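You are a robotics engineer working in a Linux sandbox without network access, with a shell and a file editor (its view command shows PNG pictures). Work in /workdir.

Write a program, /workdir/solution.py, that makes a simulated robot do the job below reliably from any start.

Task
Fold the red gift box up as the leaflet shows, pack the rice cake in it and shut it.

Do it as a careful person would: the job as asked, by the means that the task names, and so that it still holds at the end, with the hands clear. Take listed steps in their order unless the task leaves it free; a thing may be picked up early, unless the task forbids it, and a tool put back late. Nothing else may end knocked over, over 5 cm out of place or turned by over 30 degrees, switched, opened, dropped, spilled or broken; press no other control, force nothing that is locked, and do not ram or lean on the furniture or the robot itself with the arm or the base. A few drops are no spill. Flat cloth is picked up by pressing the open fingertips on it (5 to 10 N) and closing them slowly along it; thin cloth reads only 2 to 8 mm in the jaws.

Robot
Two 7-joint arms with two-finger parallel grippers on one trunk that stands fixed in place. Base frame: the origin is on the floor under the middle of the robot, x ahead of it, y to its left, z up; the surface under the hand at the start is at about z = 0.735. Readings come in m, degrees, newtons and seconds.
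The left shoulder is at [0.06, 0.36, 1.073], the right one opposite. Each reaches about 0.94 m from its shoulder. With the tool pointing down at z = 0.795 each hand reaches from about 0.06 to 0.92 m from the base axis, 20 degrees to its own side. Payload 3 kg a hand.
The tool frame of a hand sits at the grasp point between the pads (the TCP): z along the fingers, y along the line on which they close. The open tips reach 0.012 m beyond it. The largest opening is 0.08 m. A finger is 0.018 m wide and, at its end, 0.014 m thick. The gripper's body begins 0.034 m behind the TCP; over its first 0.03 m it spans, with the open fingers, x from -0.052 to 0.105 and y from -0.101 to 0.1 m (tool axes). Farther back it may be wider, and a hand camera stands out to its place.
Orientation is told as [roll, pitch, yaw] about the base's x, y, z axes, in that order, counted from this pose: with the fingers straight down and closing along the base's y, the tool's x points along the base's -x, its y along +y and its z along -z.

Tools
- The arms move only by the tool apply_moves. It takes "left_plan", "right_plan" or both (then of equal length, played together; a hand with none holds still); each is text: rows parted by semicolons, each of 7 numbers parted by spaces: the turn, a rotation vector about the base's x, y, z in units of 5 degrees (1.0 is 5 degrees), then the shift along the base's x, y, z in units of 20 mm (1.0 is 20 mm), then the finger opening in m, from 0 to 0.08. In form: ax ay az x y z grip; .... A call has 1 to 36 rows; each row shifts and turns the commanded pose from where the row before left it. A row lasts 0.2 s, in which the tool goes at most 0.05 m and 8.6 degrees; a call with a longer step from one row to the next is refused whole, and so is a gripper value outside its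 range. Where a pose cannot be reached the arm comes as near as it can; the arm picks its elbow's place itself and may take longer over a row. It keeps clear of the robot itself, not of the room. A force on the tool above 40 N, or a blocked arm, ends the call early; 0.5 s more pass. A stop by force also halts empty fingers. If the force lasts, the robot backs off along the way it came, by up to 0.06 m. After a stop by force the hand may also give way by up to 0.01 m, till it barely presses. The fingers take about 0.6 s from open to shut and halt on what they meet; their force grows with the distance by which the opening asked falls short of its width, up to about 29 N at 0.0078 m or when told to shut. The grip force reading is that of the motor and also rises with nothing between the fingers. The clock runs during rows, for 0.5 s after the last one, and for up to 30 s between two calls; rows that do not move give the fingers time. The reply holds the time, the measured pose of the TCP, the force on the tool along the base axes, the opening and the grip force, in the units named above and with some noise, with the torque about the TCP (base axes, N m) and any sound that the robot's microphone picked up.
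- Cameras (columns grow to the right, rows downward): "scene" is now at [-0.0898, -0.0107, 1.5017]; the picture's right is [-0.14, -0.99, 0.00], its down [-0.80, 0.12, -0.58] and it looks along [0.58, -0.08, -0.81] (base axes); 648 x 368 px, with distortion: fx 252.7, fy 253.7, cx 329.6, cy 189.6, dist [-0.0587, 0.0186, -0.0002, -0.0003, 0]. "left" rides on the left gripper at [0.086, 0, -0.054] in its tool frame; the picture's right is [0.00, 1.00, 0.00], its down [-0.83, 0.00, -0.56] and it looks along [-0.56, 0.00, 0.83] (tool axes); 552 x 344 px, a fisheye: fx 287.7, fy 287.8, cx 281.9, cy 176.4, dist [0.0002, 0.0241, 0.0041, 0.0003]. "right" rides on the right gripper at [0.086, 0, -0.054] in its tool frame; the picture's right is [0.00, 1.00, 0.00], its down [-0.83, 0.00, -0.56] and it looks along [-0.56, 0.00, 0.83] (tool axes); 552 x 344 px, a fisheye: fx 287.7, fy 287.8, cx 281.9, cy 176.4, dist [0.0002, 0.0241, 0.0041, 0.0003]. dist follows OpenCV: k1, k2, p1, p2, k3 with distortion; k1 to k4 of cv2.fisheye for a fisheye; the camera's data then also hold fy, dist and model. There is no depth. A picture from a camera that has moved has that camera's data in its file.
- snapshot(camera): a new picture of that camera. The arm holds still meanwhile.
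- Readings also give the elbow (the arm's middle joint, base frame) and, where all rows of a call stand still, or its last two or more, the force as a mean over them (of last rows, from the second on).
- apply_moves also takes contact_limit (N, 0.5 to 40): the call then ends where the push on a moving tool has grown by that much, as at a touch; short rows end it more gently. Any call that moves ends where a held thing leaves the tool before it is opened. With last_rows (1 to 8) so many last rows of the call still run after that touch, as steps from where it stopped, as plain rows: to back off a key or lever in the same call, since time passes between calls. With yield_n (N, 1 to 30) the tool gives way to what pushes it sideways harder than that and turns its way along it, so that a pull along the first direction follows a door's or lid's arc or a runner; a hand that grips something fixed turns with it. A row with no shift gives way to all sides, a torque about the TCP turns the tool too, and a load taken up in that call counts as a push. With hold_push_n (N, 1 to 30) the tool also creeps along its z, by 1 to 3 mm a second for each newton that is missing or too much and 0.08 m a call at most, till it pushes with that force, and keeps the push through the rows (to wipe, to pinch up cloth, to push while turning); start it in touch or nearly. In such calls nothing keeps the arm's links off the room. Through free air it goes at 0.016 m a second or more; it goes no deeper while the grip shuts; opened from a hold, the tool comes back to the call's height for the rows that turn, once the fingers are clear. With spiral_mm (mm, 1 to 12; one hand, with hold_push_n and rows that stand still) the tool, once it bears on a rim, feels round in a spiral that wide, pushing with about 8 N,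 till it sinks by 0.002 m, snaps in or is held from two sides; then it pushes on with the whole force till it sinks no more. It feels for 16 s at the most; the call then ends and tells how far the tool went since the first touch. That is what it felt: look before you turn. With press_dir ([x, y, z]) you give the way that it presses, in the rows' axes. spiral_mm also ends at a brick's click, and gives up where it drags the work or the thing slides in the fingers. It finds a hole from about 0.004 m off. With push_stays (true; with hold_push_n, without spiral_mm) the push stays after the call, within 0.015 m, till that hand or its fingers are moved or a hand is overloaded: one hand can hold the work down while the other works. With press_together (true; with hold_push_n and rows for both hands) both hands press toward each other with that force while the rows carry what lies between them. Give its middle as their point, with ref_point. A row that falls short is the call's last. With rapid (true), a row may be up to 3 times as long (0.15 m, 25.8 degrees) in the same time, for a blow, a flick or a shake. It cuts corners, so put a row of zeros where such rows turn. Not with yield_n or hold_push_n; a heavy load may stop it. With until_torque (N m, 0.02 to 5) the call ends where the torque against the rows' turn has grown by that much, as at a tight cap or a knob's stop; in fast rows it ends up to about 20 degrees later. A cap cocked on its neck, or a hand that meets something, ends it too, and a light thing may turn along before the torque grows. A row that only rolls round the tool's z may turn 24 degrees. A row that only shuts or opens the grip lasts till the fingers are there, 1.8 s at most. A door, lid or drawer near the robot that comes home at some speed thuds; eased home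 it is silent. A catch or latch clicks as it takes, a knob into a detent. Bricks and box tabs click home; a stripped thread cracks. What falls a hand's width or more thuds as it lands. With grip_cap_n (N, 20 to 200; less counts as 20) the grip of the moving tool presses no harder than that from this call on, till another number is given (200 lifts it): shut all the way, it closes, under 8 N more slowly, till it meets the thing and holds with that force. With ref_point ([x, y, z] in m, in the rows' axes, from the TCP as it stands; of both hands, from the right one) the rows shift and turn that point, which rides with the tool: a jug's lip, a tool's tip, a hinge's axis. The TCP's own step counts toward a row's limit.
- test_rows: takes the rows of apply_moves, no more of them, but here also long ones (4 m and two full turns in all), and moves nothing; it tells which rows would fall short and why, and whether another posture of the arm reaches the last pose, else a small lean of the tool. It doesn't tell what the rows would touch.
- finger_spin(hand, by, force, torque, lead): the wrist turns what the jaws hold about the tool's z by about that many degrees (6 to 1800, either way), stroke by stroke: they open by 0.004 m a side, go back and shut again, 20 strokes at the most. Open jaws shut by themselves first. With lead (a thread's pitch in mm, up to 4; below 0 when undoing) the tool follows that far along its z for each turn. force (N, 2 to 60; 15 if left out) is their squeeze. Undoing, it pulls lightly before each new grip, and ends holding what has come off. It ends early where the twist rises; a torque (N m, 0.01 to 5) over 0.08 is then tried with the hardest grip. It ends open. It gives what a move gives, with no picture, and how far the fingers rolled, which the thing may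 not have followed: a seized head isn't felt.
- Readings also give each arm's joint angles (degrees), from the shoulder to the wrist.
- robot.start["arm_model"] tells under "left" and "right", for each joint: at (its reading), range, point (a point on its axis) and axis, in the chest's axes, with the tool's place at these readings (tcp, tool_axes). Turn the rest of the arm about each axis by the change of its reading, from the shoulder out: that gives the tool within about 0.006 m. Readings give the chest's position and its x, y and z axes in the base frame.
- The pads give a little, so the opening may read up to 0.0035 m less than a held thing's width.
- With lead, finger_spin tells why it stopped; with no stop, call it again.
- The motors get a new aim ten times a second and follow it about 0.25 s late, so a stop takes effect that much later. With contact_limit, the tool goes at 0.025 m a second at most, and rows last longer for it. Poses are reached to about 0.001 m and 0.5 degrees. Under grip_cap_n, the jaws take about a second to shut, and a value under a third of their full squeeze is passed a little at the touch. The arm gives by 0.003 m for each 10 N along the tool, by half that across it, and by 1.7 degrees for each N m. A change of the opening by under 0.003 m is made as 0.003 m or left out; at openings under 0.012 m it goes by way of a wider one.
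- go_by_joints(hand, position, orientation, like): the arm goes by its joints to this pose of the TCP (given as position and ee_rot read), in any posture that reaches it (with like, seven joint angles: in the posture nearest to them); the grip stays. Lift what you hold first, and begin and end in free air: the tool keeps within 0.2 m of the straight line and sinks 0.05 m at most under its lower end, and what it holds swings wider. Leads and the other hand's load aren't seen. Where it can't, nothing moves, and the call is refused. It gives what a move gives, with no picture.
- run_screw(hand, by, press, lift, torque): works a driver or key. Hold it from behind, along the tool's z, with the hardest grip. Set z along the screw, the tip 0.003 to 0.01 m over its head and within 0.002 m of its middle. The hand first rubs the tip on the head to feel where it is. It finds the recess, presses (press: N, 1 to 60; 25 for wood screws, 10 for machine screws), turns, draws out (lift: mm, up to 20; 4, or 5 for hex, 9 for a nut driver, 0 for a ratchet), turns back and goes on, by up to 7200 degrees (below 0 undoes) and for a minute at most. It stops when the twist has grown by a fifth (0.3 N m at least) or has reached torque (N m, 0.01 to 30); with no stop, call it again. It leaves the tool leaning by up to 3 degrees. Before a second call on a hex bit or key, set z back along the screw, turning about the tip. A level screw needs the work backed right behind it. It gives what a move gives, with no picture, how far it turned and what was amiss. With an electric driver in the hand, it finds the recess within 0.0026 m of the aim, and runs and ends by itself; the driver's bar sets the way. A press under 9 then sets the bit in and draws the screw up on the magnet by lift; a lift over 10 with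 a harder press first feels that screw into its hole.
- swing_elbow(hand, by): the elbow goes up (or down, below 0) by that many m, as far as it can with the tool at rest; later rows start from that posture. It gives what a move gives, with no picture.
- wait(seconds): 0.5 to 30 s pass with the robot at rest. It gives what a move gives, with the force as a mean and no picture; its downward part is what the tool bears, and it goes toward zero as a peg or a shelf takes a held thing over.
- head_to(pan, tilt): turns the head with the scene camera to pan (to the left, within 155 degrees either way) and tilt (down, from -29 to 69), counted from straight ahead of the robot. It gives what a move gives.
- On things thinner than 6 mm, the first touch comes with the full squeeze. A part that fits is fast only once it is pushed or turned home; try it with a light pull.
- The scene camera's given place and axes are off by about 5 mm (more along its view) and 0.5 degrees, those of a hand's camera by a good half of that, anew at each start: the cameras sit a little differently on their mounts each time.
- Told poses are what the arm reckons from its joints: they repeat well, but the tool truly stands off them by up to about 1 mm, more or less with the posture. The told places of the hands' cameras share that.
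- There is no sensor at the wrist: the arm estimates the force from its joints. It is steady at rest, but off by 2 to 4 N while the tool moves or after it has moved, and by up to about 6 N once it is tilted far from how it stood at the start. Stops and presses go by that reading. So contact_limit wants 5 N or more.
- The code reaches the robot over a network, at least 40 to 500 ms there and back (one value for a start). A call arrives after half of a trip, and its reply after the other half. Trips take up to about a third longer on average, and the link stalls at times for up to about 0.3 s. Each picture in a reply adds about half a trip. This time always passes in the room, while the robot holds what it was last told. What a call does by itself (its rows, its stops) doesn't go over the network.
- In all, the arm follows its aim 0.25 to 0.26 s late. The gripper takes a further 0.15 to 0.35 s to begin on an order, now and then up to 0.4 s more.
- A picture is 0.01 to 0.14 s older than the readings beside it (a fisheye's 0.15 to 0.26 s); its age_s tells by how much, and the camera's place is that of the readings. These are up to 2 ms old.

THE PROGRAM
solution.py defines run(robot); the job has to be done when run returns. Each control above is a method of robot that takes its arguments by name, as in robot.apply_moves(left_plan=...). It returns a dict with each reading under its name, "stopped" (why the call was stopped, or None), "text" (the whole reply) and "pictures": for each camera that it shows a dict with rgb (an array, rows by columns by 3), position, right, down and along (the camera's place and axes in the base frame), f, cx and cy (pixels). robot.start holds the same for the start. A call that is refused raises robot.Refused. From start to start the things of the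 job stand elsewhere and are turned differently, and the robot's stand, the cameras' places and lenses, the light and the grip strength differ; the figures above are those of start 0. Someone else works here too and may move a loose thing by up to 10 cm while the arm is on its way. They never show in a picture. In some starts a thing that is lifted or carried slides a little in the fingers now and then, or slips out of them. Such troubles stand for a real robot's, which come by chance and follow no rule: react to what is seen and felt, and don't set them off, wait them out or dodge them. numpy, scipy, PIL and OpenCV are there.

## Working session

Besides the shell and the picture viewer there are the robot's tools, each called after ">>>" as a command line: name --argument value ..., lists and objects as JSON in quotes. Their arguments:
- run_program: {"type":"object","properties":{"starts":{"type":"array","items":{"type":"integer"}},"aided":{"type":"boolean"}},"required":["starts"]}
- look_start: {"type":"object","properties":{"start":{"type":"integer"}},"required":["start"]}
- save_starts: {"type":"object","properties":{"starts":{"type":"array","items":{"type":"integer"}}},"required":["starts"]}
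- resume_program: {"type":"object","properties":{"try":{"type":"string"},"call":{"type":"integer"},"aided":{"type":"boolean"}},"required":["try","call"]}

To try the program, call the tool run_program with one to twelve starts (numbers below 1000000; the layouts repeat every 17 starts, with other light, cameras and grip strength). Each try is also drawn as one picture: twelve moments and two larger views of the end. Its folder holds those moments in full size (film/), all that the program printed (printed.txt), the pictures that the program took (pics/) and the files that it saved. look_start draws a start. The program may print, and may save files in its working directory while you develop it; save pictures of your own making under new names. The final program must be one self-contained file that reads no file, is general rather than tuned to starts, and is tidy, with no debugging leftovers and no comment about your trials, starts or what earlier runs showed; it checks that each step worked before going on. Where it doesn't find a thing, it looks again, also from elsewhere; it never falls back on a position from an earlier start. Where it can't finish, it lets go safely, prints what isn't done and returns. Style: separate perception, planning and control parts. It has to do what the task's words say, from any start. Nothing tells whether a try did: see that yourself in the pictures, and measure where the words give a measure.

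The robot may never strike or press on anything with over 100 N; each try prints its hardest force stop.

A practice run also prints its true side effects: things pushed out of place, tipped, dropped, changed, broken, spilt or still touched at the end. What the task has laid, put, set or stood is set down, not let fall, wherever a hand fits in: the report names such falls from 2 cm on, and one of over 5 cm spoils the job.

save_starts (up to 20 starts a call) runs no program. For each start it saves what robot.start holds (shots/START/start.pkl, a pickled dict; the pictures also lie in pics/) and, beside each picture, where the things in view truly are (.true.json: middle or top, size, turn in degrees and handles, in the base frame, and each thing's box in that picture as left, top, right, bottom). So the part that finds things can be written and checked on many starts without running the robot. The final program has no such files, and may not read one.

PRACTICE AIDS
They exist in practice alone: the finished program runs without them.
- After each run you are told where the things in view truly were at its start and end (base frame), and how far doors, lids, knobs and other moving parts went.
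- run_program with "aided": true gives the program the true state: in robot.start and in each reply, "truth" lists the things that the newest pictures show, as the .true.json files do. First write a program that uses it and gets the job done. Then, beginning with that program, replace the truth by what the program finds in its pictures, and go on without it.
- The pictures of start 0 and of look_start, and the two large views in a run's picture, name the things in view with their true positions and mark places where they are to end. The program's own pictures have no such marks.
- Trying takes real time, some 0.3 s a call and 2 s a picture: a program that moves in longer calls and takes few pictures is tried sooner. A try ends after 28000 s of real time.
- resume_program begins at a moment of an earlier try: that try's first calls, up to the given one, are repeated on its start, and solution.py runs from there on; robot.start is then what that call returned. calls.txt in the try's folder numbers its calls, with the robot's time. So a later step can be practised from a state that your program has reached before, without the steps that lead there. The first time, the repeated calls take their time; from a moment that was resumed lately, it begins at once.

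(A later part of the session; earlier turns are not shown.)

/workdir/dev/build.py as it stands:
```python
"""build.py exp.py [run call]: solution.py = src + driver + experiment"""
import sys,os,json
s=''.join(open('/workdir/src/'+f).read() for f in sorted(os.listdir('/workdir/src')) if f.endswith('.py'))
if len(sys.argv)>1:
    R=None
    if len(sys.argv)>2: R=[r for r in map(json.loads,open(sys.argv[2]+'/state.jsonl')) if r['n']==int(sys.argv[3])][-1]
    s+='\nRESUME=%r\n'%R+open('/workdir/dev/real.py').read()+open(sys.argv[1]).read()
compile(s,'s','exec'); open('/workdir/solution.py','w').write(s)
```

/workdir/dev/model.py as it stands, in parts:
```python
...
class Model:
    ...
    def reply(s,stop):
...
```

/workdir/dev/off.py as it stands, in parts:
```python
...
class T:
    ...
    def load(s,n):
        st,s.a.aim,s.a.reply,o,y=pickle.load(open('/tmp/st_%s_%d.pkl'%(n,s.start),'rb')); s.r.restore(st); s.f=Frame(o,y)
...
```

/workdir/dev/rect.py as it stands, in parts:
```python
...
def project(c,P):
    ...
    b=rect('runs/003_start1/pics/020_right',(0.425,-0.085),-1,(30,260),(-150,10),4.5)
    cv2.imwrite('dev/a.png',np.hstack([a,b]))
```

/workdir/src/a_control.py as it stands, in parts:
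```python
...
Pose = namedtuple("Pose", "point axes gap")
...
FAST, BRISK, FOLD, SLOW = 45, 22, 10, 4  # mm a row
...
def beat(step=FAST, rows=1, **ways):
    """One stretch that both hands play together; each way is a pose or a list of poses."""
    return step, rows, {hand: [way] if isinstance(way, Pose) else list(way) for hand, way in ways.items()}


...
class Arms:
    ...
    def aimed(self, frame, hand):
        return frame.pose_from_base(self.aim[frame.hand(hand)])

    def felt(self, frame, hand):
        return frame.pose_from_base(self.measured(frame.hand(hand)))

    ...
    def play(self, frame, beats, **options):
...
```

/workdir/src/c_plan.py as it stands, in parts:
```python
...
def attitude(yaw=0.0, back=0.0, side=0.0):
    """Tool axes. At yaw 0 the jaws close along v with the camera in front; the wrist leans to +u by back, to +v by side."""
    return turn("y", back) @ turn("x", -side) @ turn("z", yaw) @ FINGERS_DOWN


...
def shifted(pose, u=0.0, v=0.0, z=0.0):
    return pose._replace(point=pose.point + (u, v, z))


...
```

>>> run_program --starts '[1,16,6,2]' --aided true

```text
start 1: the program ran to its end; ended at 99 s after 38 calls; force stops 1, the hardest at 58 N; side effects: gift box front is still touched; gift box lid is still touched; gift box right dust is still touched; picture: runs/028_start1/film.png
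truly, at the start (base frame, m): red gift box middle [0.425, -0.085, 0.745], turned -91.0 degrees; rice cake middle [0.563, 0.227, 0.761], turned 50.0 degrees; red gift box inside top [0.429, -0.085, 0.747], turned -91.0 degrees; red gift box right lid wing middle [0.574, -0.195, 0.745], turned to 0.0 degrees (shut 90.0, open 0.0); red gift box right back ear middle [0.499, -0.201, 0.745], turned to 0.0 degrees (shut 90.0, open 0.0); red gift box right wall top middle [0.424, -0.246, 0.745], turned to -0.0 degrees (shut 90.0, open 0.0); red gift box right inner wall middle [0.423, -0.278, 0.745], turned to -0.0 degrees (shut 90.0, open 0.0); red gift box right outer wall middle [0.424, -0.213, 0.745], turned to 0.0 degrees (shut 90.0, open 0.0); red gift box lid middle [0.576, -0.086, 0.745], turned to -0.0 degrees (shut 90.0, open 0.0); gift box leaflet middle [0.789, -0.089, 0.877], turned -91.0 degrees; red gift box back wall middle [0.501, -0.086, 0.745], turned to -0.0 degrees (shut 90.0, open 0.0); gift box work board middle [0.61, -0.087, 0.739], turned -91.0 degrees; red gift box tuck flap middle [0.646, -0.087, 0.745], turned to -0.0 degrees (shut 90.0, open 0.0); red gift box right front ear middle [0.35, -0.199, 0.745], turned to -0.0 degrees (shut 90.0, open 0.0); red gift box left inner wall middle [0.427, 0.108, 0.745], turned to -0.0 degrees (shut 90.0, open 0.0); red gift box left lid wing middle [0.576, 0.022, 0.745], turned to 0.0 degrees (shut 90.0, open 0.0)
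truly, at the end (base frame, m): red gift box middle [0.428, -0.085, 0.746], turned -92.0 degrees; rice cake middle [0.563, 0.228, 0.761], turned 50.0 degrees; red gift box inside top [0.432, -0.085, 0.747], turned -92.0 degrees; red gift box right lid wing middle [0.475, -0.195, 0.85], turned to -0.2 degrees (shut 90.0, open 0.0); red gift box left front ear middle [0.383, 0.032, 0.773], turned to 0.8 degrees (shut 90.0, open 0.0); red gift box lid middle [0.48, -0.087, 0.85], turned to 2.0 degrees (shut 90.0, open 0.0); red gift box tuck flap middle [0.481, -0.087, 0.921], turned to 1.3 degrees (shut 90.0, open 0.0); red gift box left outer wall middle [0.434, 0.043, 0.746], turned to 0.6 degrees (shut 90.0, open 0.0); red gift box front wall middle [0.378, -0.083, 0.774], turned to 82.1 degrees (shut 90.0, open 0.0); red gift box left back ear middle [0.462, 0.015, 0.775], turned to 71.1 degrees (shut 90.0, open 0.0); red gift box right back ear middle [0.454, -0.19, 0.775], turned to 65.1 degrees (shut 90.0, open 0.0); red gift box left wall top middle [0.435, 0.075, 0.748], turned to 20.0 degrees (shut 90.0, open 0.0); red gift box left inner wall middle [0.436, 0.106, 0.759], turned to -1.0 degrees (shut 90.0, open 0.0); red gift box back wall middle [0.477, -0.087, 0.776], turned to 86.0 degrees (shut 90.0, open 0.0); red gift box right front ear middle [0.392, -0.186, 0.776], turned to 69.7 degrees (shut 90.0, open 0.0); red gift box left lid wing middle [0.485, 0.021, 0.85], turned to -1.3 degrees (shut 90.0, open 0.0)
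truly, parts that move: red gift box right lid wing turns from 90 (shut) to 0 (open) degrees: 0 at the start, -1.4 to 0.2 on the way, -0.2 at the end; red gift box right back ear turns from 90 (shut) to 0 (open) degrees: 0 at the start, -0.1 to 66.1 on the way, 65.1 at the end; red gift box right wall top turns from 90 (shut) to 0 (open) degrees: -0 at the start, -0 to 1.4 on the way, 1.3 at the end; red gift box right inner wall turns from 90 (shut) to 0 (open) degrees: -0 at the start, -0 to 1.4 on the way, 1.3 at the end; red gift box right outer wall turns from 90 (shut) to 0 (open) degrees: 0 at the start, 0 to 43.9 on the way, 26.3 at the end; red gift box lid turns from 90 (shut) to 0 (open) degrees: -0 at the start, -1.2 to 10.5 on the way, 2 at the end; red gift box back wall turns from 90 (shut) to 0 (open) degrees: -0 at the start, -0 to 86.3 on the way, 86 at the end; red gift box tuck flap turns from 90 (shut) to 0 (open) degrees: -0 at the start, -0 to 3.3 on the way, 1.3 at the end
1 slide_forward.4 t=6 d[-43.   0.] y1 t0 |  | l[-1.  1. -0.] g5 r[-0. -2.  2.] g5 
5 ease_back_crease.8 t=17 d[2. 1.] y-1 t0 | B=12 | l[-0.  1. -2.] g24 r[-5. -4. 28.] g76 
6 fold_front_wall.3 t=22 d[6. 1.] y-2 t0 | F=62 B=12 | l[ 1.  0. -0.] g24 r[-1. -2. 27.] g76 
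10 fold_back_wall.8 t=35 d[-4. -0.] y0 t0 | F=62 B=62 | l[-2.  3. 25.] g46 r[ 3. -3.  0.] g76 
12 take_front_wall.2 t=40 d[0. 0.] y0 t0 | F=62 B=61 | l[-0.  1.  1.] g3 r[ 1. -1.  1.] g76 
13 carry.0 t=41 d[45.  1.] y0 t0 | F=62 B=59 | l[-2. -1.  0.] g3 r[ 1. -1.  1.] g76 
16 fold_ear.5 t=47 d[1. 0.] y0 t0 | F=62 B=54 rbe=66 | l[-0. -1.  0.] g3 r[ 1. -2.  2.] g40 
17 fold_ear.5 t=53 d[1. 0.] y0 t0 | F=62 B=54 rfe=70 rbe=66 | l[ 0.  1. -1.] g3 r[ 3. -1.  0.] g40 
18 raise_side.6 t=60 d[0. 0.] y0 t0 | F=62 B=54 rfe=70 rbe=66 ro=44 | l[-1.  2.  5.] g3 r[ 2. -2.  2.] g44 
20 take_lid.2 t=66 d[0. 0.] y0 t0 | F=62 B=59 rfe=70 rbe=66 ro=44 | l[-1.  0.  0.] g3 r[ 3. -1.  2.] g3 
22 let_go_front.1 t=69 d[0. 0.] y0 t0 | F=62 B=59 rfe=70 rbe=66 ro=44 | l[-1. -1.  1.] g40 r[2. 0. 2.] g3 
26 fold_ear.5 t=75 d[-7. -5.] y2 t1 | F=62 B=54 Lid=3 lbe=71 rfe=70 rbe=66 ro=43 | l[-0.  0.  0.] g40 r[4. 0. 3.] g3 
27 fold_ear.5 t=81 d[-7. -5.] y2 t1 | F=62 B=54 Lid=3 lbe=71 rfe=70 rbe=66 ro=43 | l[-1.  0. -1.] g40 r[ 2. -0.  1.] g3 
28 raise_side.6 t=88 d[-5. -4.] y1 t2 | F=62 B=57 lbe=71 lt=20 rfe=70 rbe=66 ro=43 | l[ 0. -0. -1.] g44 r[ 3. -0.  4.] g3 
29 swing_lid.0 t=90 d[-8. -0.] y0 t0 | F=62 B=82 Lid=6 lbe=71 lt=20 rfe=70 rbe=66 ro=27 | l[0. 0. 0.] g44 r[ 3. -1.  4.] g3 
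33 bar_side.3 t=96 d[ 0. -1.] y0 t0 | F=61 B=82 Lid=6 lbe=71 lt=20 rfe=70 rbe=66 ro=26 | l[-0.  2.  1.] g0 r[2. 1. 2.] g3 
34 bar_side.4 t=97 d[ 3. -1.] y0 t0 | F=86 B=84 Lid=4 lbe=71 lt=20 rfe=70 rbe=65 ro=26 | l[-5.  2. 11.] g0 r[ 3. -1.  1.] g3 
35 bar_side.7 t=98 d[ 7. -2.] y0 t0 | F=88 B=86 lbe=71 lt=20 rfe=70 rbe=65 ro=26 | l[-1.  2.  1.] g10 r[ 5. -4.  1.] g3  TROUBLE stopped in row 3 (left hand): the force on the tool passed its limit at 58 N (the readings are from after the stop); the commanded pose is now the measured one

start 16: the program ran to its end; ended at 21 s after 9 calls; force stops 0; side effects: gift box is still touched; gift box front is still touched; gift box right side is still touched; picture: runs/028_start16/film.png
truly, at the start (base frame, m): red gift box middle [0.476, -0.072, 0.745], turned -87.0 degrees; rice cake middle [0.621, 0.244, 0.761], turned -33.0 degrees; red gift box inside top [0.48, -0.071, 0.747], turned -87.0 degrees; red gift box right wall top middle [0.484, -0.232, 0.745], turned to -0.0 degrees (shut 90.0, open 0.0); red gift box right inner wall middle [0.485, -0.264, 0.745], turned to -0.0 degrees (shut 90.0, open 0.0); red gift box right outer wall middle [0.482, -0.199, 0.745], turned to -0.0 degrees (shut 90.0, open 0.0); red gift box right front ear middle [0.407, -0.19, 0.745], turned to -0.0 degrees (shut 90.0, open 0.0); red gift box right back ear middle [0.556, -0.183, 0.745], turned to 0.0 degrees (shut 90.0, open 0.0); red gift box left inner wall middle [0.467, 0.121, 0.745], turned to -0.0 degrees (shut 90.0, open 0.0); red gift box right lid wing middle [0.631, -0.173, 0.745], turned to 0.0 degrees (shut 90.0, open 0.0); red gift box front wall middle [0.4, -0.075, 0.745], turned to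 0.0 degrees (shut 90.0, open 0.0); red gift box back wall middle [0.552, -0.068, 0.745], turned to -0.0 degrees (shut 90.0, open 0.0); red gift box left wall top middle [0.469, 0.089, 0.745], turned to -0.0 degrees (shut 90.0, open 0.0); red gift box left back ear middle [0.545, 0.047, 0.745], turned to 0.0 degrees (shut 90.0, open 0.0); red gift box left outer wall middle [0.47, 0.056, 0.745], turned to -0.0 degrees (shut 90.0, open 0.0); red gift box lid middle [0.626, -0.064, 0.745], turned to -0.0 degrees (shut 90.0, open 0.0)
truly, at the end (base frame, m): red gift box middle [0.439, -0.071, 0.745], turned -89.0 degrees; rice cake middle [0.621, 0.244, 0.761], turned -33.0 degrees; red gift box inside top [0.443, -0.071, 0.747], turned -89.0 degrees; red gift box front wall middle [0.4, -0.072, 0.774], turned to 106.0 degrees (shut 90.0, open 0.0); red gift box right outer wall middle [0.442, -0.199, 0.745], turned to -0.0 degrees (shut 90.0, open 0.0); red gift box right front ear middle [0.403, -0.187, 0.772], turned to 0.0 degrees (shut 90.0, open 0.0); red gift box right back ear middle [0.515, -0.184, 0.751], turned to -0.0 degrees (shut 90.0, open 0.0); red gift box right wall top middle [0.442, -0.232, 0.745], turned to 0.2 degrees (shut 90.0, open 0.0); red gift box right inner wall middle [0.443, -0.264, 0.746], turned to 0.0 degrees (shut 90.0, open 0.0); red gift box left front ear middle [0.398, 0.043, 0.772], turned to 0.0 degrees (shut 90.0, open 0.0); red gift box back wall middle [0.514, -0.069, 0.752], turned to 12.0 degrees (shut 90.0, open 0.0); red gift box left outer wall middle [0.436, 0.057, 0.746], turned to 0.7 degrees (shut 90.0, open 0.0); red gift box left back ear middle [0.51, 0.046, 0.751], turned to 0.0 degrees (shut 90.0, open 0.0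); red gift box left wall top middle [0.435, 0.09, 0.746], turned to 0.0 degrees (shut 90.0, open 0.0); red gift box lid middle [0.587, -0.067, 0.767], turned to 0.3 degrees (shut 90.0, open 0.0); red gift box left inner wall middle [0.435, 0.122, 0.747], turned to 0.0 degrees (shut 90.0, open 0.0)
truly, parts that move: red gift box right wall top turns from 90 (shut) to 0 (open) degrees: -0 at the start, -0 to 0.2 on the way, 0.2 at the end; red gift box right inner wall turns from 90 (shut) to 0 (open) degrees: -0 at the start, -0 to -0 on the way, 0 at the end; red gift box right outer wall turns from 90 (shut) to 0 (open) degrees: -0 at the start, -0 to 2.2 on the way, -0 at the end; red gift box right front ear turns from 90 (shut) to 0 (open) degrees: -0 at the start, -0 to -0 on the way, 0 at the end; red gift box right back ear turns from 90 (shut) to 0 (open) degrees: 0 at the start, 0 to 0 on the way, -0 at the end; red gift box left inner wall turns from 90 (shut) to 0 (open) degrees: -0 at the start, -0 to -0 on the way, 0 at the end; red gift box right lid wing turns from 90 (shut) to 0 (open) degrees: 0 at the start, 0 to 0 on the way, 0 at the end; red gift box front wall turns from 90 (shut) to 0 (open) degrees: 0 at the start, 0 to 106 on the way, 106 at the end
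1 slide_forward.4 t=6 d[-44.   1.] y0 t0 |  | l[-0.  1. -0.] g5 r[-1.  2.  1.] g4 
5 ease_back_crease.8 t=17 d[3. 1.] y-1 t0 | B=12 | l[-1.  2.  0.] g24 r[-6. -3. 32.] g76 
6 fold_front_wall.3 t=20 d[7. 2.] y-2 t0 | F=106 B=12 | l[-6.  2.  4.] g24 r[-1. -2. 31.] g76 left hand out of reach, approached as far as the arm can: row 16 (row 16: the arm would meet the other arm; short by 0.006 m and 0.0 degrees) TROUBLE a hand fell short

start 6: the program ran to its end; ended at 21 s after 9 calls; force stops 0; side effects: gift box is still touched; gift box front is still touched; gift box right side is still touched; picture: runs/028_start6/film.png
truly, at the start (base frame, m): red gift box middle [0.434, -0.14, 0.745], turned -91.0 degrees; rice cake middle [0.545, 0.095, 0.765], turned 59.0 degrees; red gift box inside top [0.438, -0.14, 0.747], turned -91.0 degrees; red gift box left inner wall middle [0.439, 0.053, 0.745], turned to -0.0 degrees (shut 90.0, open 0.0); red gift box left wall top middle [0.438, 0.021, 0.745], turned to -0.0 degrees (shut 90.0, open 0.0); red gift box left back ear middle [0.511, -0.026, 0.745], turned to 0.0 degrees (shut 90.0, open 0.0); red gift box left outer wall middle [0.437, -0.012, 0.745], turned to 0.0 degrees (shut 90.0, open 0.0); red gift box right lid wing middle [0.581, -0.251, 0.745], turned to 0.0 degrees (shut 90.0, open 0.0); red gift box left lid wing middle [0.587, -0.035, 0.745], turned to 0.0 degrees (shut 90.0, open 0.0); red gift box right back ear middle [0.506, -0.256, 0.745], turned to 0.0 degrees (shut 90.0, open 0.0); gift box leaflet middle [0.798, -0.148, 0.877], turned -91.0 degrees; red gift box left front ear middle [0.362, -0.023, 0.745], turned to -0.0 degrees (shut 90.0, open 0.0); red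 gift box lid middle [0.585, -0.143, 0.745], turned to -0.0 degrees (shut 90.0, open 0.0); red gift box right wall top middle [0.43, -0.3, 0.745], turned to -0.0 degrees (shut 90.0, open 0.0); red gift box right inner wall middle [0.429, -0.332, 0.745], turned to -0.0 degrees (shut 90.0, open 0.0); red gift box tuck flap middle [0.655, -0.145, 0.745], turned to -0.0 degrees (shut 90.0, open 0.0)
truly, at the end (base frame, m): red gift box middle [0.397, -0.138, 0.745], turned -93.0 degrees; rice cake middle [0.545, 0.095, 0.765], turned 59.0 degrees; red gift box inside top [0.401, -0.138, 0.747], turned -93.0 degrees; red gift box right outer wall middle [0.39, -0.266, 0.745], turned to -0.0 degrees (shut 90.0, open 0.0); red gift box front wall middle [0.358, -0.136, 0.774], turned to 104.4 degrees (shut 90.0, open 0.0); red gift box right front ear middle [0.351, -0.251, 0.773], turned to 0.0 degrees (shut 90.0, open 0.0); red gift box right back ear middle [0.465, -0.256, 0.751], turned to -0.1 degrees (shut 90.0, open 0.0); red gift box right wall top middle [0.389, -0.298, 0.745], turned to 0.2 degrees (shut 90.0, open 0.0); red gift box right inner wall middle [0.387, -0.33, 0.746], turned to 0.0 degrees (shut 90.0, open 0.0); red gift box left front ear middle [0.363, -0.021, 0.773], turned to 0.0 degrees (shut 90.0, open 0.0); red gift box back wall middle [0.472, -0.142, 0.752], turned to 12.4 degrees (shut 90.0, open 0.0); red gift box left outer wall middle [0.403, -0.01, 0.746], turned to 0.6 degrees (shut 90.0, open 0.0); red gift box left back ear middle [0.476, -0.027, 0.751], turned to 0.0 degrees (shut 90.0, open 0.0); red gift box left wall top middle [0.405, 0.023, 0.746], turned to 0.0 degrees (shut 90.0, open 0.0); red gift box lid middle [0.545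, -0.145, 0.768], turned to 0.2 degrees (shut 90.0, open 0.0); red gift box left inner wall middle [0.407, 0.055, 0.747], turned to 0.0 degrees (shut 90.0, open 0.0)
truly, parts that move: red gift box left inner wall turns from 90 (shut) to 0 (open) degrees: -0 at the start, -0 to -0 on the way, 0 at the end; red gift box left wall top turns from 90 (shut) to 0 (open) degrees: -0 at the start, -0 to -0 on the way, 0 at the end; red gift box left back ear turns from 90 (shut) to 0 (open) degrees: 0 at the start, 0 to 0 on the way, 0 at the end; red gift box left outer wall turns from 90 (shut) to 0 (open) degrees: 0 at the start, 0 to 1.1 on the way, 0.6 at the end; red gift box right lid wing turns from 90 (shut) to 0 (open) degrees: 0 at the start, 0 to 0 on the way, 0 at the end; red gift box left lid wing turns from 90 (shut) to 0 (open) degrees: 0 at the start, 0 to 0 on the way, 0 at the end; red gift box right back ear turns from 90 (shut) to 0 (open) degrees: 0 at the start, -0.1 to 0 on the way, -0.1 at the end; red gift box left front ear turns from 90 (shut) to 0 (open) degrees: -0 at the start, -0 to -0 on the way, 0 at the end
1 slide_forward.4 t=6 d[-43.   0.] y-1 t0 |  | l[ 1. -0. -1.] g3 r[-1. -1.  0.] g4 
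5 ease_back_crease.8 t=16 d[2. 1.] y0 t0 | B=12 | l[2. 1. 2.] g24 r[-9. -4. 31.] g76 
6 fold_front_wall.3 t=20 d[6. 1.] y-1 t0 | F=104 B=12 | l[-2.  2.  2.] g24 r[-4. -2. 29.] g76 left hand out of reach, approached as far as the arm can: row 16 (row 16: the arm would meet the other arm; short by 0.009 m and 0.0 degrees) TROUBLE a hand fell short

start 2: the program ran to its end; ended at 108 s after 38 calls; force stops 1, the hardest at 46 N; side effects: gift box front is still touched; gift box lid is still touched; gift box right dust is still touched; gift box left inner is still touched; picture: runs/028_start2/film.png
truly, at the start (base frame, m): red gift box middle [0.37, -0.021, 0.745], turned -90.0 degrees; rice cake middle [0.546, 0.253, 0.765], turned -139.0 degrees; red gift box inside top [0.374, -0.021, 0.747], turned -90.0 degrees; red gift box right lid wing middle [0.52, -0.128, 0.745], turned to 0.0 degrees (shut 90.0, open 0.0); red gift box right back ear middle [0.445, -0.135, 0.745], turned to 0.0 degrees (shut 90.0, open 0.0); gift box leaflet middle [0.734, -0.019, 0.877], turned -90.0 degrees; red gift box lid middle [0.521, -0.02, 0.745], turned to -0.0 degrees (shut 90.0, open 0.0); red gift box left lid wing middle [0.52, 0.088, 0.745], turned to 0.0 degrees (shut 90.0, open 0.0); red gift box tuck flap middle [0.591, -0.02, 0.745], turned to -0.0 degrees (shut 90.0, open 0.0); gift box work board middle [0.555, -0.02, 0.739], turned -90.0 degrees; red gift box left inner wall middle [0.369, 0.172, 0.745], turned to -0.0 degrees (shut 90.0, open 0.0); red gift box left back ear middle [0.444, 0.095, 0.745], turned to 0.0 degrees (shut 90.0, open 0.0); red gift box back wall middle [0.446, -0.02, 0.745], turned to -0.0 degrees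 (shut 90.0, open 0.0); red gift box right outer wall middle [0.37, -0.149, 0.745], turned to 0.0 degrees (shut 90.0, open 0.0); red gift box left wall top middle [0.37, 0.14, 0.745], turned to -0.0 degrees (shut 90.0, open 0.0); red gift box right wall top middle [0.371, -0.181, 0.745], turned to -0.0 degrees (shut 90.0, open 0.0)
truly, at the end (base frame, m): red gift box middle [0.41, -0.024, 0.746], turned -93.0 degrees; rice cake middle [0.546, 0.253, 0.765], turned -139.0 degrees; red gift box inside top [0.414, -0.024, 0.748], turned -93.0 degrees; red gift box right lid wing middle [0.456, -0.134, 0.851], turned to 0.1 degrees (shut 90.0, open 0.0); red gift box left front ear middle [0.384, 0.073, 0.776], turned to 90.0 degrees (shut 90.0, open 0.0); red gift box left wall top middle [0.413, 0.073, 0.809], turned to 16.1 degrees (shut 90.0, open 0.0); red gift box left outer wall middle [0.414, 0.074, 0.776], turned to 90.4 degrees (shut 90.0, open 0.0); red gift box left inner wall middle [0.412, 0.06, 0.838], turned to 9.3 degrees (shut 90.0, open 0.0); red gift box lid middle [0.461, -0.026, 0.851], turned to 2.3 degrees (shut 90.0, open 0.0); red gift box tuck flap middle [0.462, -0.026, 0.922], turned to 1.3 degrees (shut 90.0, open 0.0); red gift box front wall middle [0.359, -0.021, 0.775], turned to 82.9 degrees (shut 90.0, open 0.0); red gift box left back ear middle [0.442, 0.07, 0.776], turned to 90.0 degrees (shut 90.0, open 0.0); red gift box right back ear middle [0.435, -0.128, 0.776], turned to 64.7 degrees (shut 90.0, open 0.0); red gift box back wall middle [0.458, -0.026, 0.777], turned to 85.6 degrees (shut 90.0, open 0.0); red gift box right front ear middle [0.374, -0.124, 0.776], turned to 70.0 degrees (shut 90.0, open 0.0); red gift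 box left lid wing middle [0.466, 0.082, 0.85], turned to -1.4 degrees (shut 90.0, open 0.0)
truly, parts that move: red gift box right lid wing turns from 90 (shut) to 0 (open) degrees: 0 at the start, -1.5 to 1.2 on the way, 0.1 at the end; red gift box right back ear turns from 90 (shut) to 0 (open) degrees: 0 at the start, -0.2 to 65.8 on the way, 64.7 at the end; red gift box lid turns from 90 (shut) to 0 (open) degrees: -0 at the start, -0.9 to 10.5 on the way, 2.3 at the end; red gift box left lid wing turns from 90 (shut) to 0 (open) degrees: 0 at the start, -1.4 to 0 on the way, -1.4 at the end; red gift box tuck flap turns from 90 (shut) to 0 (open) degrees: -0 at the start, -0 to 3.4 on the way, 1.3 at the end; red gift box left inner wall turns from 90 (shut) to 0 (open) degrees: -0 at the start, -0 to 9.3 on the way, 9.3 at the end; red gift box left back ear turns from 90 (shut) to 0 (open) degrees: 0 at the start, 0 to 90 on the way, 90 at the end; red gift box back wall turns from 90 (shut) to 0 (open) degrees: -0 at the start, -0 to 85.6 on the way, 85.6 at the end
1 slide_forward.4 t=6 d[-43.   0.] y0 t0 |  | l[ 1.  2. -1.] g4 r[ 1. -0.  0.] g4 
5 ease_back_crease.8 t=18 d[2. 2.] y0 t0 | B=12 | l[2. 0. 0.] g24 r[-7. -4. 29.] g76 
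6 fold_front_wall.3 t=23 d[6. 2.] y-1 t0 | F=61 B=12 | l[2. 0. 1.] g24 r[-2. -3. 26.] g76 
10 fold_back_wall.8 t=37 d[-3.  1.] y-1 t0 | F=61 B=62 | l[-1.  2. 21.] g46 r[-0. -0.  1.] g76 
12 take_front_wall.2 t=42 d[0. 0.] y0 t0 | F=61 B=61 | l[2. 0. 1.] g3 r[-0. -0.  1.] g76 
13 carry.0 t=43 d[80. -0.] y0 t0 | F=62 B=61 | l[0. 0. 0.] g3 r[-0. -0.  1.] g76 
16 fold_ear.5 t=50 d[0. 0.] y0 t0 | F=62 B=54 rbe=65 | l[ 1. -0.  1.] g3 r[ 0. -0.  0.] g40 
17 fold_ear.5 t=56 d[0. 0.] y0 t0 | F=62 B=54 rfe=70 rbe=65 | l[ 3. -0.  0.] g3 r[ 1. -1. -0.] g40 
18 raise_side.6 t=63 d[ 0. -1.] y0 t0 | F=62 B=54 rfe=70 rbe=65 ro=44 | l[1. 0. 2.] g3 r[ 0. -1.  1.] g44 
20 take_lid.2 t=70 d[-1. -0.] y0 t0 | F=62 B=59 rfe=70 rbe=65 ro=44 | l[ 0. -0.  1.] g3 r[ 0. -1.  1.] g3 
22 let_go_front.1 t=74 d[-1.  1.] y0 t0 | F=62 B=58 rfe=70 rbe=65 ro=44 | l[ 1.  0. -1.] g40 r[2. 0. 2.] g3 
26 fold_ear.5 t=80 d[-3. -2.] y1 t0 | F=62 B=56 lbe=70 rfe=70 rbe=65 ro=44 | l[ 4. -1. -0.] g40 r[ 1. -0.  1.] g3 
27 fold_ear.5 t=87 d[-3. -3.] y1 t1 | F=57 B=57 lfe=61 lbe=70 rfe=70 rbe=65 ro=44 | l[3. 0. 0.] g40 r[-0. -0.  2.] g3 
28 raise_side.6 t=94 d[-2. -3.] y1 t0 | F=57 B=57 lfe=61 lbe=70 lo=43 lt=5 rfe=70 rbe=65 ro=44 | l[ 2. -1.  0.] g44 r[ 2. -0.  2.] g3 
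29 swing_lid.0 t=96 d[-7. -1.] y0 t0 | F=57 B=81 Lid=7 lfe=61 lbe=70 lo=33 lt=5 rfe=70 rbe=66 ro=28 | l[ 2. -1.  1.] g44 r[ 1. -0.  2.] g3 
33 bar_side.3 t=103 d[ 0. -1.] y0 t0 | F=55 B=82 Lid=6 lfe=90 lbe=90 lo=90 lt=13 li=6 rfe=70 rbe=66 ro=26 | l[-1.  1.  1.] g0 r[ 1. -1.  1.] g3 
34 bar_side.4 t=105 d[ 6. -1.] y-1 t0 | F=84 B=85 Lid=4 lfe=90 lbe=90 lo=90 lt=14 li=8 rfe=70 rbe=65 ro=26 | l[-4.  4. 12.] g0 r[ 2. -3.  2.] g3 
35 bar_side.7 t=106 d[ 8. -2.] y-1 t1 | F=83 B=86 lfe=90 lbe=90 lo=90 lt=16 li=9 rfe=70 rbe=64 ro=26 | l[0. 1. 4.] g0 r[ 2. -3.  1.] g3  TROUBLE stopped in row 3 (left hand): the force on the tool passed its limit at 46 N (the readings are from after the stop); the commanded pose is now the measured one
```

```bash
cd /workdir && ls runs/028_start2/pics | tr '\n' ' '; python3 - <<'E'
import cv2,numpy as np,json,sys
sys.path.insert(0,'dev')
from rect import project
f='runs/018_start1/pics/023_right'
c=json.load(open(f+'.json')); im=cv2.imread(f+'.png')
print({k:v for k,v in c.items()})
# rectify onto the tool plane x=+9 (near side of finger)
cam=dict(c); cam.update(position=[.086,0,-.054],right=[0,1,0],down=[-.829,0,-.559],along=[-.559,0,.829])
k=10; y=np.arange(-70,-25,1/k); z=np.arange(-40,20,1/k); Z,Y=np.meshgrid(z,y,indexing='ij')
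out=[]
for x in (9,):
    m=project(cam,np.stack([Z*0+x,Y,Z],-1)/1000).astype(np.float32); o=cv2.remap(im,m[...,0],m[...,1],cv2.INTER_CUBIC)
    for g in range(-40,20,5):
        cv2.putText(o,str(g),(0,(g+40)*k+4),0,0.4,(0,255,255))
        for h in range(0,31,5): cv2.circle(o,((-38-h+70)*k,(g+40)*k),1,(0,255,0),-1)
    out.append(o)
a=cv2.imread('runs/028_start2/film.png'); print(a.shape)
cv2.imwrite('dev/a.png',np.hstack(out))
E
```

```text
000_left.json 000_left.png 000_right.json 000_right.png 000_scene.json 000_scene.png 003_left.json 003_left.png 004_right.json 004_right.png 010_left.json 010_left.png 011_right.json 011_right.png 015_right.json 015_right.png 019_left.json 019_left.png 020_right.json 020_right.png 027_right.json 027_right.png 030_right.json 030_right.png 032_scene.json 032_scene.png 033_left.json 033_left.png 034_right.json 034_right.png 042_scene.json 042_scene.png 043_left.json 043_left.png 044_right.json 044_right.png 049_scene.json 049_scene.png 050_left.json 050_left.png 051_right.json 051_right.png {'position': [0.4515, -0.066, 1.0508], 'right': [0.0328, 0.9995, -0.0017], 'down': [0.96, -0.0311, 0.2784], 'along': [0.2782, -0.0108, -0.9605], 'f': 287.7, 'cx': 281.9, 'cy': 176.4, 'fy': 287.8, 'dist': [0.0002, 0.0241, 0.0041, 0.0003], 'model': 'fisheye', 'age_s': 0.177}
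(1000, 1280, 3)
```

View /workdir/dev/a.png

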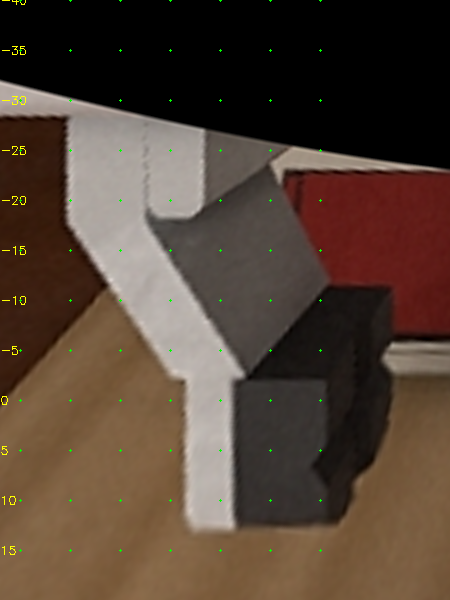

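View /workdir/runs/028_start2/film.png

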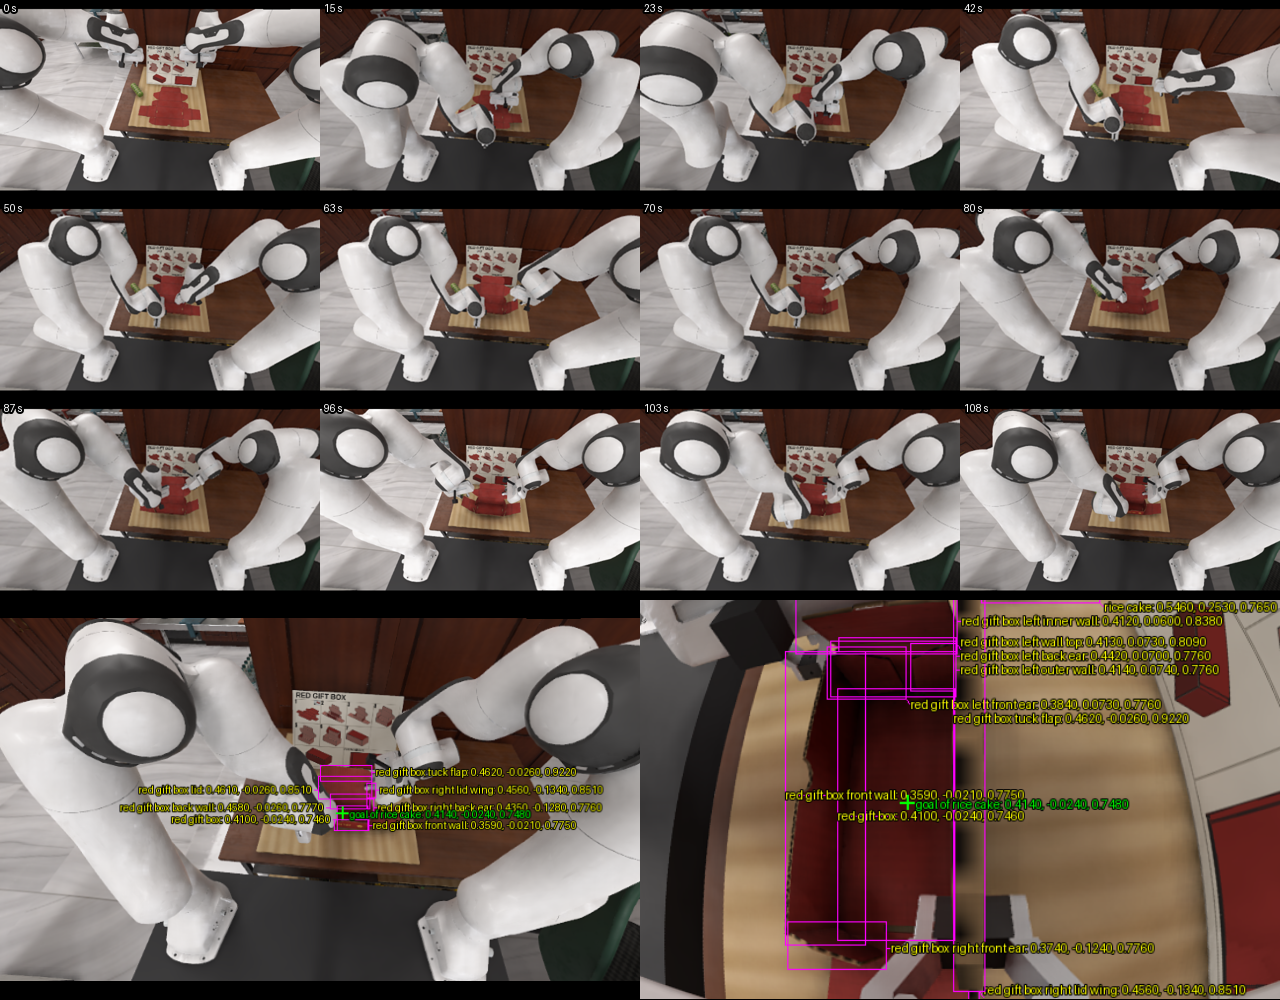

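```bash
cd /workdir
cat > dev/r6.py <<'E'
def script(t):
    f=t.f; A=t.a
    def go(step=FAST,**k):
        try: A.play(f,[beat(step,**k)],**opt)
        except Trouble as e: return str(e)[:60]
    def rd(h): return '%s F%s'%(np.round(A.felt(f,h).point,1).tolist(),np.round(np.array(t.a.reply[h+'_force'])@f.axes).tolist())
    L=lambda u,z: Pose(np.array([u,150,z-9.]),attitude(-90),0)
    R=lambda u,z: Pose(np.array([u,-150,z-9.]),attitude(0),0)
    opt={}
    go(left=[L(-215,150),L(-205,-8)],right=[R(-215,150),R(-205,-8)])
    opt=dict(contact_limit=8)
    go(left=L(-150,-8)); print('L',rd('left')); eL=A.felt(f,'left').point[0]
    go(right=R(-150,-8)); print('R',rd('right')); eR=A.felt(f,'right').point[0]
    opt={}
    for z in (8,2,0,-2,-4,-6,-9,-12,-15,-18,-22,-27):
        a=np.interp(-z,(2,18),(0,11.5))
        e=go(12,left=[shifted(A.aimed(f,'left'),u=-14),L(eL-a-14,z),L(eL-a+5,z)],right=[shifted(A.aimed(f,'right'),u=-14),R(eR-14,z),R(eR+4,z)])
        print(z,'L',rd('left'),'R',rd('right'),e)
    go(left=[L(eL-40,-27),L(eL-40,40),L(eL+30,30),L(eL+30,14)],right=R(eR-17,-27))
    opt=dict(contact_limit=8)
    go(right=R(eR-17,-60)); print('black',rd('right'))
    go(right=R(eR,A.felt(f,'right').point[2]+9+3)); print('body',rd('right'))
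    opt={}
    go(4,left=L(eL+30,8)); print('press',rd('left'))
    for k in range(3):
        go(2,left=shifted(A.aimed(f,'left'),v=6)); print('slide',rd('left'))
    for k in range(3):
        go(2,left=shifted(A.aimed(f,'left'),v=-6)); print('slide',rd('left'))
E
python3 dev/build.py dev/r6.py
```

```text
(no output)
```

>>> run_program --starts '[16]' --aided true

```text
start 16: the program ran to its end; ended at 50 s after 25 calls; force stops 15, the hardest at 57 N; side effects: none; picture: runs/029_start16/film.png
truly, at the start (base frame, m): red gift box middle [0.476, -0.072, 0.745], turned -87.0 degrees; rice cake middle [0.621, 0.244, 0.761], turned -33.0 degrees; red gift box inside top [0.48, -0.071, 0.747], turned -87.0 degrees; red gift box right wall top middle [0.484, -0.232, 0.745], turned to -0.0 degrees (shut 90.0, open 0.0); red gift box right inner wall middle [0.485, -0.264, 0.745], turned to -0.0 degrees (shut 90.0, open 0.0); red gift box right outer wall middle [0.482, -0.199, 0.745], turned to -0.0 degrees (shut 90.0, open 0.0); red gift box right front ear middle [0.407, -0.19, 0.745], turned to -0.0 degrees (shut 90.0, open 0.0); red gift box right back ear middle [0.556, -0.183, 0.745], turned to 0.0 degrees (shut 90.0, open 0.0); red gift box left inner wall middle [0.467, 0.121, 0.745], turned to -0.0 degrees (shut 90.0, open 0.0); red gift box right lid wing middle [0.631, -0.173, 0.745], turned to 0.0 degrees (shut 90.0, open 0.0); red gift box front wall middle [0.4, -0.075, 0.745], turned to 0.0 degrees (shut 90.0, open 0.0); red gift box back wall middle [0.552, -0.068, 0.745], turned to -0.0 degrees (shut 90.0, open 0.0); red gift box left wall top middle [0.469, 0.089, 0.745], turned to -0.0 degrees (shut 90.0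, open 0.0); red gift box left back ear middle [0.545, 0.047, 0.745], turned to 0.0 degrees (shut 90.0, open 0.0); red gift box left outer wall middle [0.47, 0.056, 0.745], turned to -0.0 degrees (shut 90.0, open 0.0); red gift box lid middle [0.626, -0.064, 0.745], turned to -0.0 degrees (shut 90.0, open 0.0)
truly, at the end (base frame, m): red gift box middle [0.487, -0.072, 0.746], turned -88.0 degrees; rice cake middle [0.644, 0.277, 0.757], turned -29.0 degrees; red gift box inside top [0.491, -0.072, 0.747], turned -88.0 degrees; red gift box left front ear middle [0.408, 0.04, 0.746], turned to -0.0 degrees (shut 90.0, open 0.0); red gift box right front ear middle [0.417, -0.189, 0.746], turned to 0.0 degrees (shut 90.0, open 0.0); red gift box left wall top middle [0.481, 0.089, 0.746], turned to 0.0 degrees (shut 90.0, open 0.0); red gift box left outer wall middle [0.482, 0.056, 0.746], turned to -0.0 degrees (shut 90.0, open 0.0); red gift box left inner wall middle [0.48, 0.121, 0.746], turned to -0.0 degrees (shut 90.0, open 0.0); red gift box front wall middle [0.411, -0.075, 0.746], turned to -0.0 degrees (shut 90.0, open 0.0); red gift box right wall top middle [0.493, -0.233, 0.746], turned to -0.0 degrees (shut 90.0, open 0.0); red gift box right outer wall middle [0.492, -0.2, 0.746], turned to -0.0 degrees (shut 90.0, open 0.0); red gift box right inner wall middle [0.494, -0.264, 0.746], turned to -0.0 degrees (shut 90.0, open 0.0); red gift box left back ear middle [0.557, 0.046, 0.745], turned to 0.0 degrees (shut 90.0, open 0.0); red gift box back wall middle [0.563, -0.069, 0.745], turned to 0.0 degrees (shut 90.0, open 0.0); lantern post middle [0.46, -0.295, 0.505], turned -90.0 degrees; red gift box right back ear middle [0.566, -0.184, 0.745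], turned to 0.0 degrees (shut 90.0, open 0.0)
truly, parts that move: red gift box right wall top turns from 90 (shut) to 0 (open) degrees: -0 at the start, -0 to -0 on the way, -0 at the end; red gift box right inner wall turns from 90 (shut) to 0 (open) degrees: -0 at the start, -0 to -0 on the way, -0 at the end; red gift box right outer wall turns from 90 (shut) to 0 (open) degrees: -0 at the start, -0 to -0 on the way, -0 at the end; red gift box right front ear turns from 90 (shut) to 0 (open) degrees: -0 at the start, -0 to -0 on the way, 0 at the end; red gift box right back ear turns from 90 (shut) to 0 (open) degrees: 0 at the start, 0 to 0 on the way, 0 at the end; red gift box left inner wall turns from 90 (shut) to 0 (open) degrees: -0 at the start, -0 to -0 on the way, -0 at the end; red gift box right lid wing turns from 90 (shut) to 0 (open) degrees: 0 at the start, 0 to 0 on the way, 0 at the end; red gift box front wall turns from 90 (shut) to 0 (open) degrees: 0 at the start, 0 to 0 on the way, -0 at the end
L [-151.5, 152.9, 3.5] F[0.0, 2.0, 2.0]
R [-155.9, -150.6, 3.2] F[1.0, 1.0, 1.0]
8 L [-157.3, 151.1, 3.4] F[-0.0, 1.0, 1.0] R [-162.7, -149.2, 3.4] F[0.0, 2.0, 1.0] stopped in row 4 (right hand): the force on the tool passed 
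2 L [-164.3, 150.7, 3.6] F[1.0, 1.0, 0.0] R [-169.2, -151.1, 3.2] F[-0.0, 3.0, 4.0] stopped in row 4 (right hand): the force on the tool passed 
0 L [-172.1, 150.1, -4.5] F[-5.0, 2.0, 4.0] R [-176.3, -152.1, 3.8] F[0.0, 2.0, 1.0] stopped in row 5 (right hand): the force on the tool passed 
-2 L [-171.9, 149.8, -8.8] F[-4.0, 2.0, 3.0] R [-183.2, -151.5, -2.8] F[-5.0, 2.0, 7.0] stopped in row 5 (right hand): the force on the tool passed 
-4 L [-171.8, 150.3, -12.6] F[-5.0, 1.0, 1.0] R [-183.5, -151.6, -9.1] F[-5.0, 1.0, 4.0] stopped in row 5 (right hand): the force on the tool passed 
-6 L [-172.0, 150.3, -14.2] F[-1.0, 3.0, 4.0] R [-183.5, -151.7, -12.5] F[-5.0, 2.0, 2.0] stopped in row 5 (right hand): the force on the tool passed 
-9 L [-174.2, 150.9, -16.3] F[-5.0, 1.0, 3.0] R [-183.8, -150.8, -15.8] F[-6.0, -1.0, 3.0] stopped in row 5 (right hand): the force on the tool passed 
-12 L [-176.8, 151.7, -20.6] F[-6.0, 2.0, 6.0] R [-184.3, -151.0, -20.6] F[-12.0, 1.0, 4.0] stopped in row 5 (right hand): the force on the tool passed 
-15 L [-181.4, 150.0, -22.8] F[-0.0, 2.0, 1.0] R [-184.7, -150.8, -21.6] F[-1.0, -0.0, 0.0] stopped in row 5 (right hand): the force on the tool passed 
-18 L [-179.8, 150.4, -25.8] F[-4.0, 2.0, 0.0] R [-184.7, -150.7, -24.7] F[-5.0, 2.0, 2.0] stopped in row 5 (right hand): the force on the tool passed 
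-22 L [-181.7, 150.2, -29.5] F[-3.0, 2.0, 2.0] R [-184.9, -150.8, -28.6] F[-6.0, -0.0, 1.0] stopped in row 5 (right hand): the force on the tool passed 
-27 L [-182.7, 149.1, -33.3] F[-5.0, 3.0, 3.0] R [-185.4, -151.7, -31.7] F[-4.0, 2.0, 1.0] stopped in row 5 (right hand): the force on the tool passed 
black [-185.2, -151.3, -32.2] F[-3.0, 1.0, 0.0]
body [-185.1, -151.5, -32.2] F[-1.0, 1.0, 0.0]
press [-129.8, 150.6, 3.8] F[-0.0, 2.0, 1.0]
slide [-127.3, 155.5, 3.6] F[-1.0, -0.0, 0.0]
slide [-127.2, 161.8, 3.7] F[1.0, 0.0, -1.0]
slide [-126.9, 167.7, 3.8] F[-0.0, -0.0, 0.0]
slide [-126.9, 161.9, 3.6] F[-0.0, 1.0, 2.0]
slide [-127.3, 156.0, 3.6] F[-1.0, 3.0, 0.0]
slide [-127.0, 149.9, 3.7] F[0.0, 2.0, 1.0]
```

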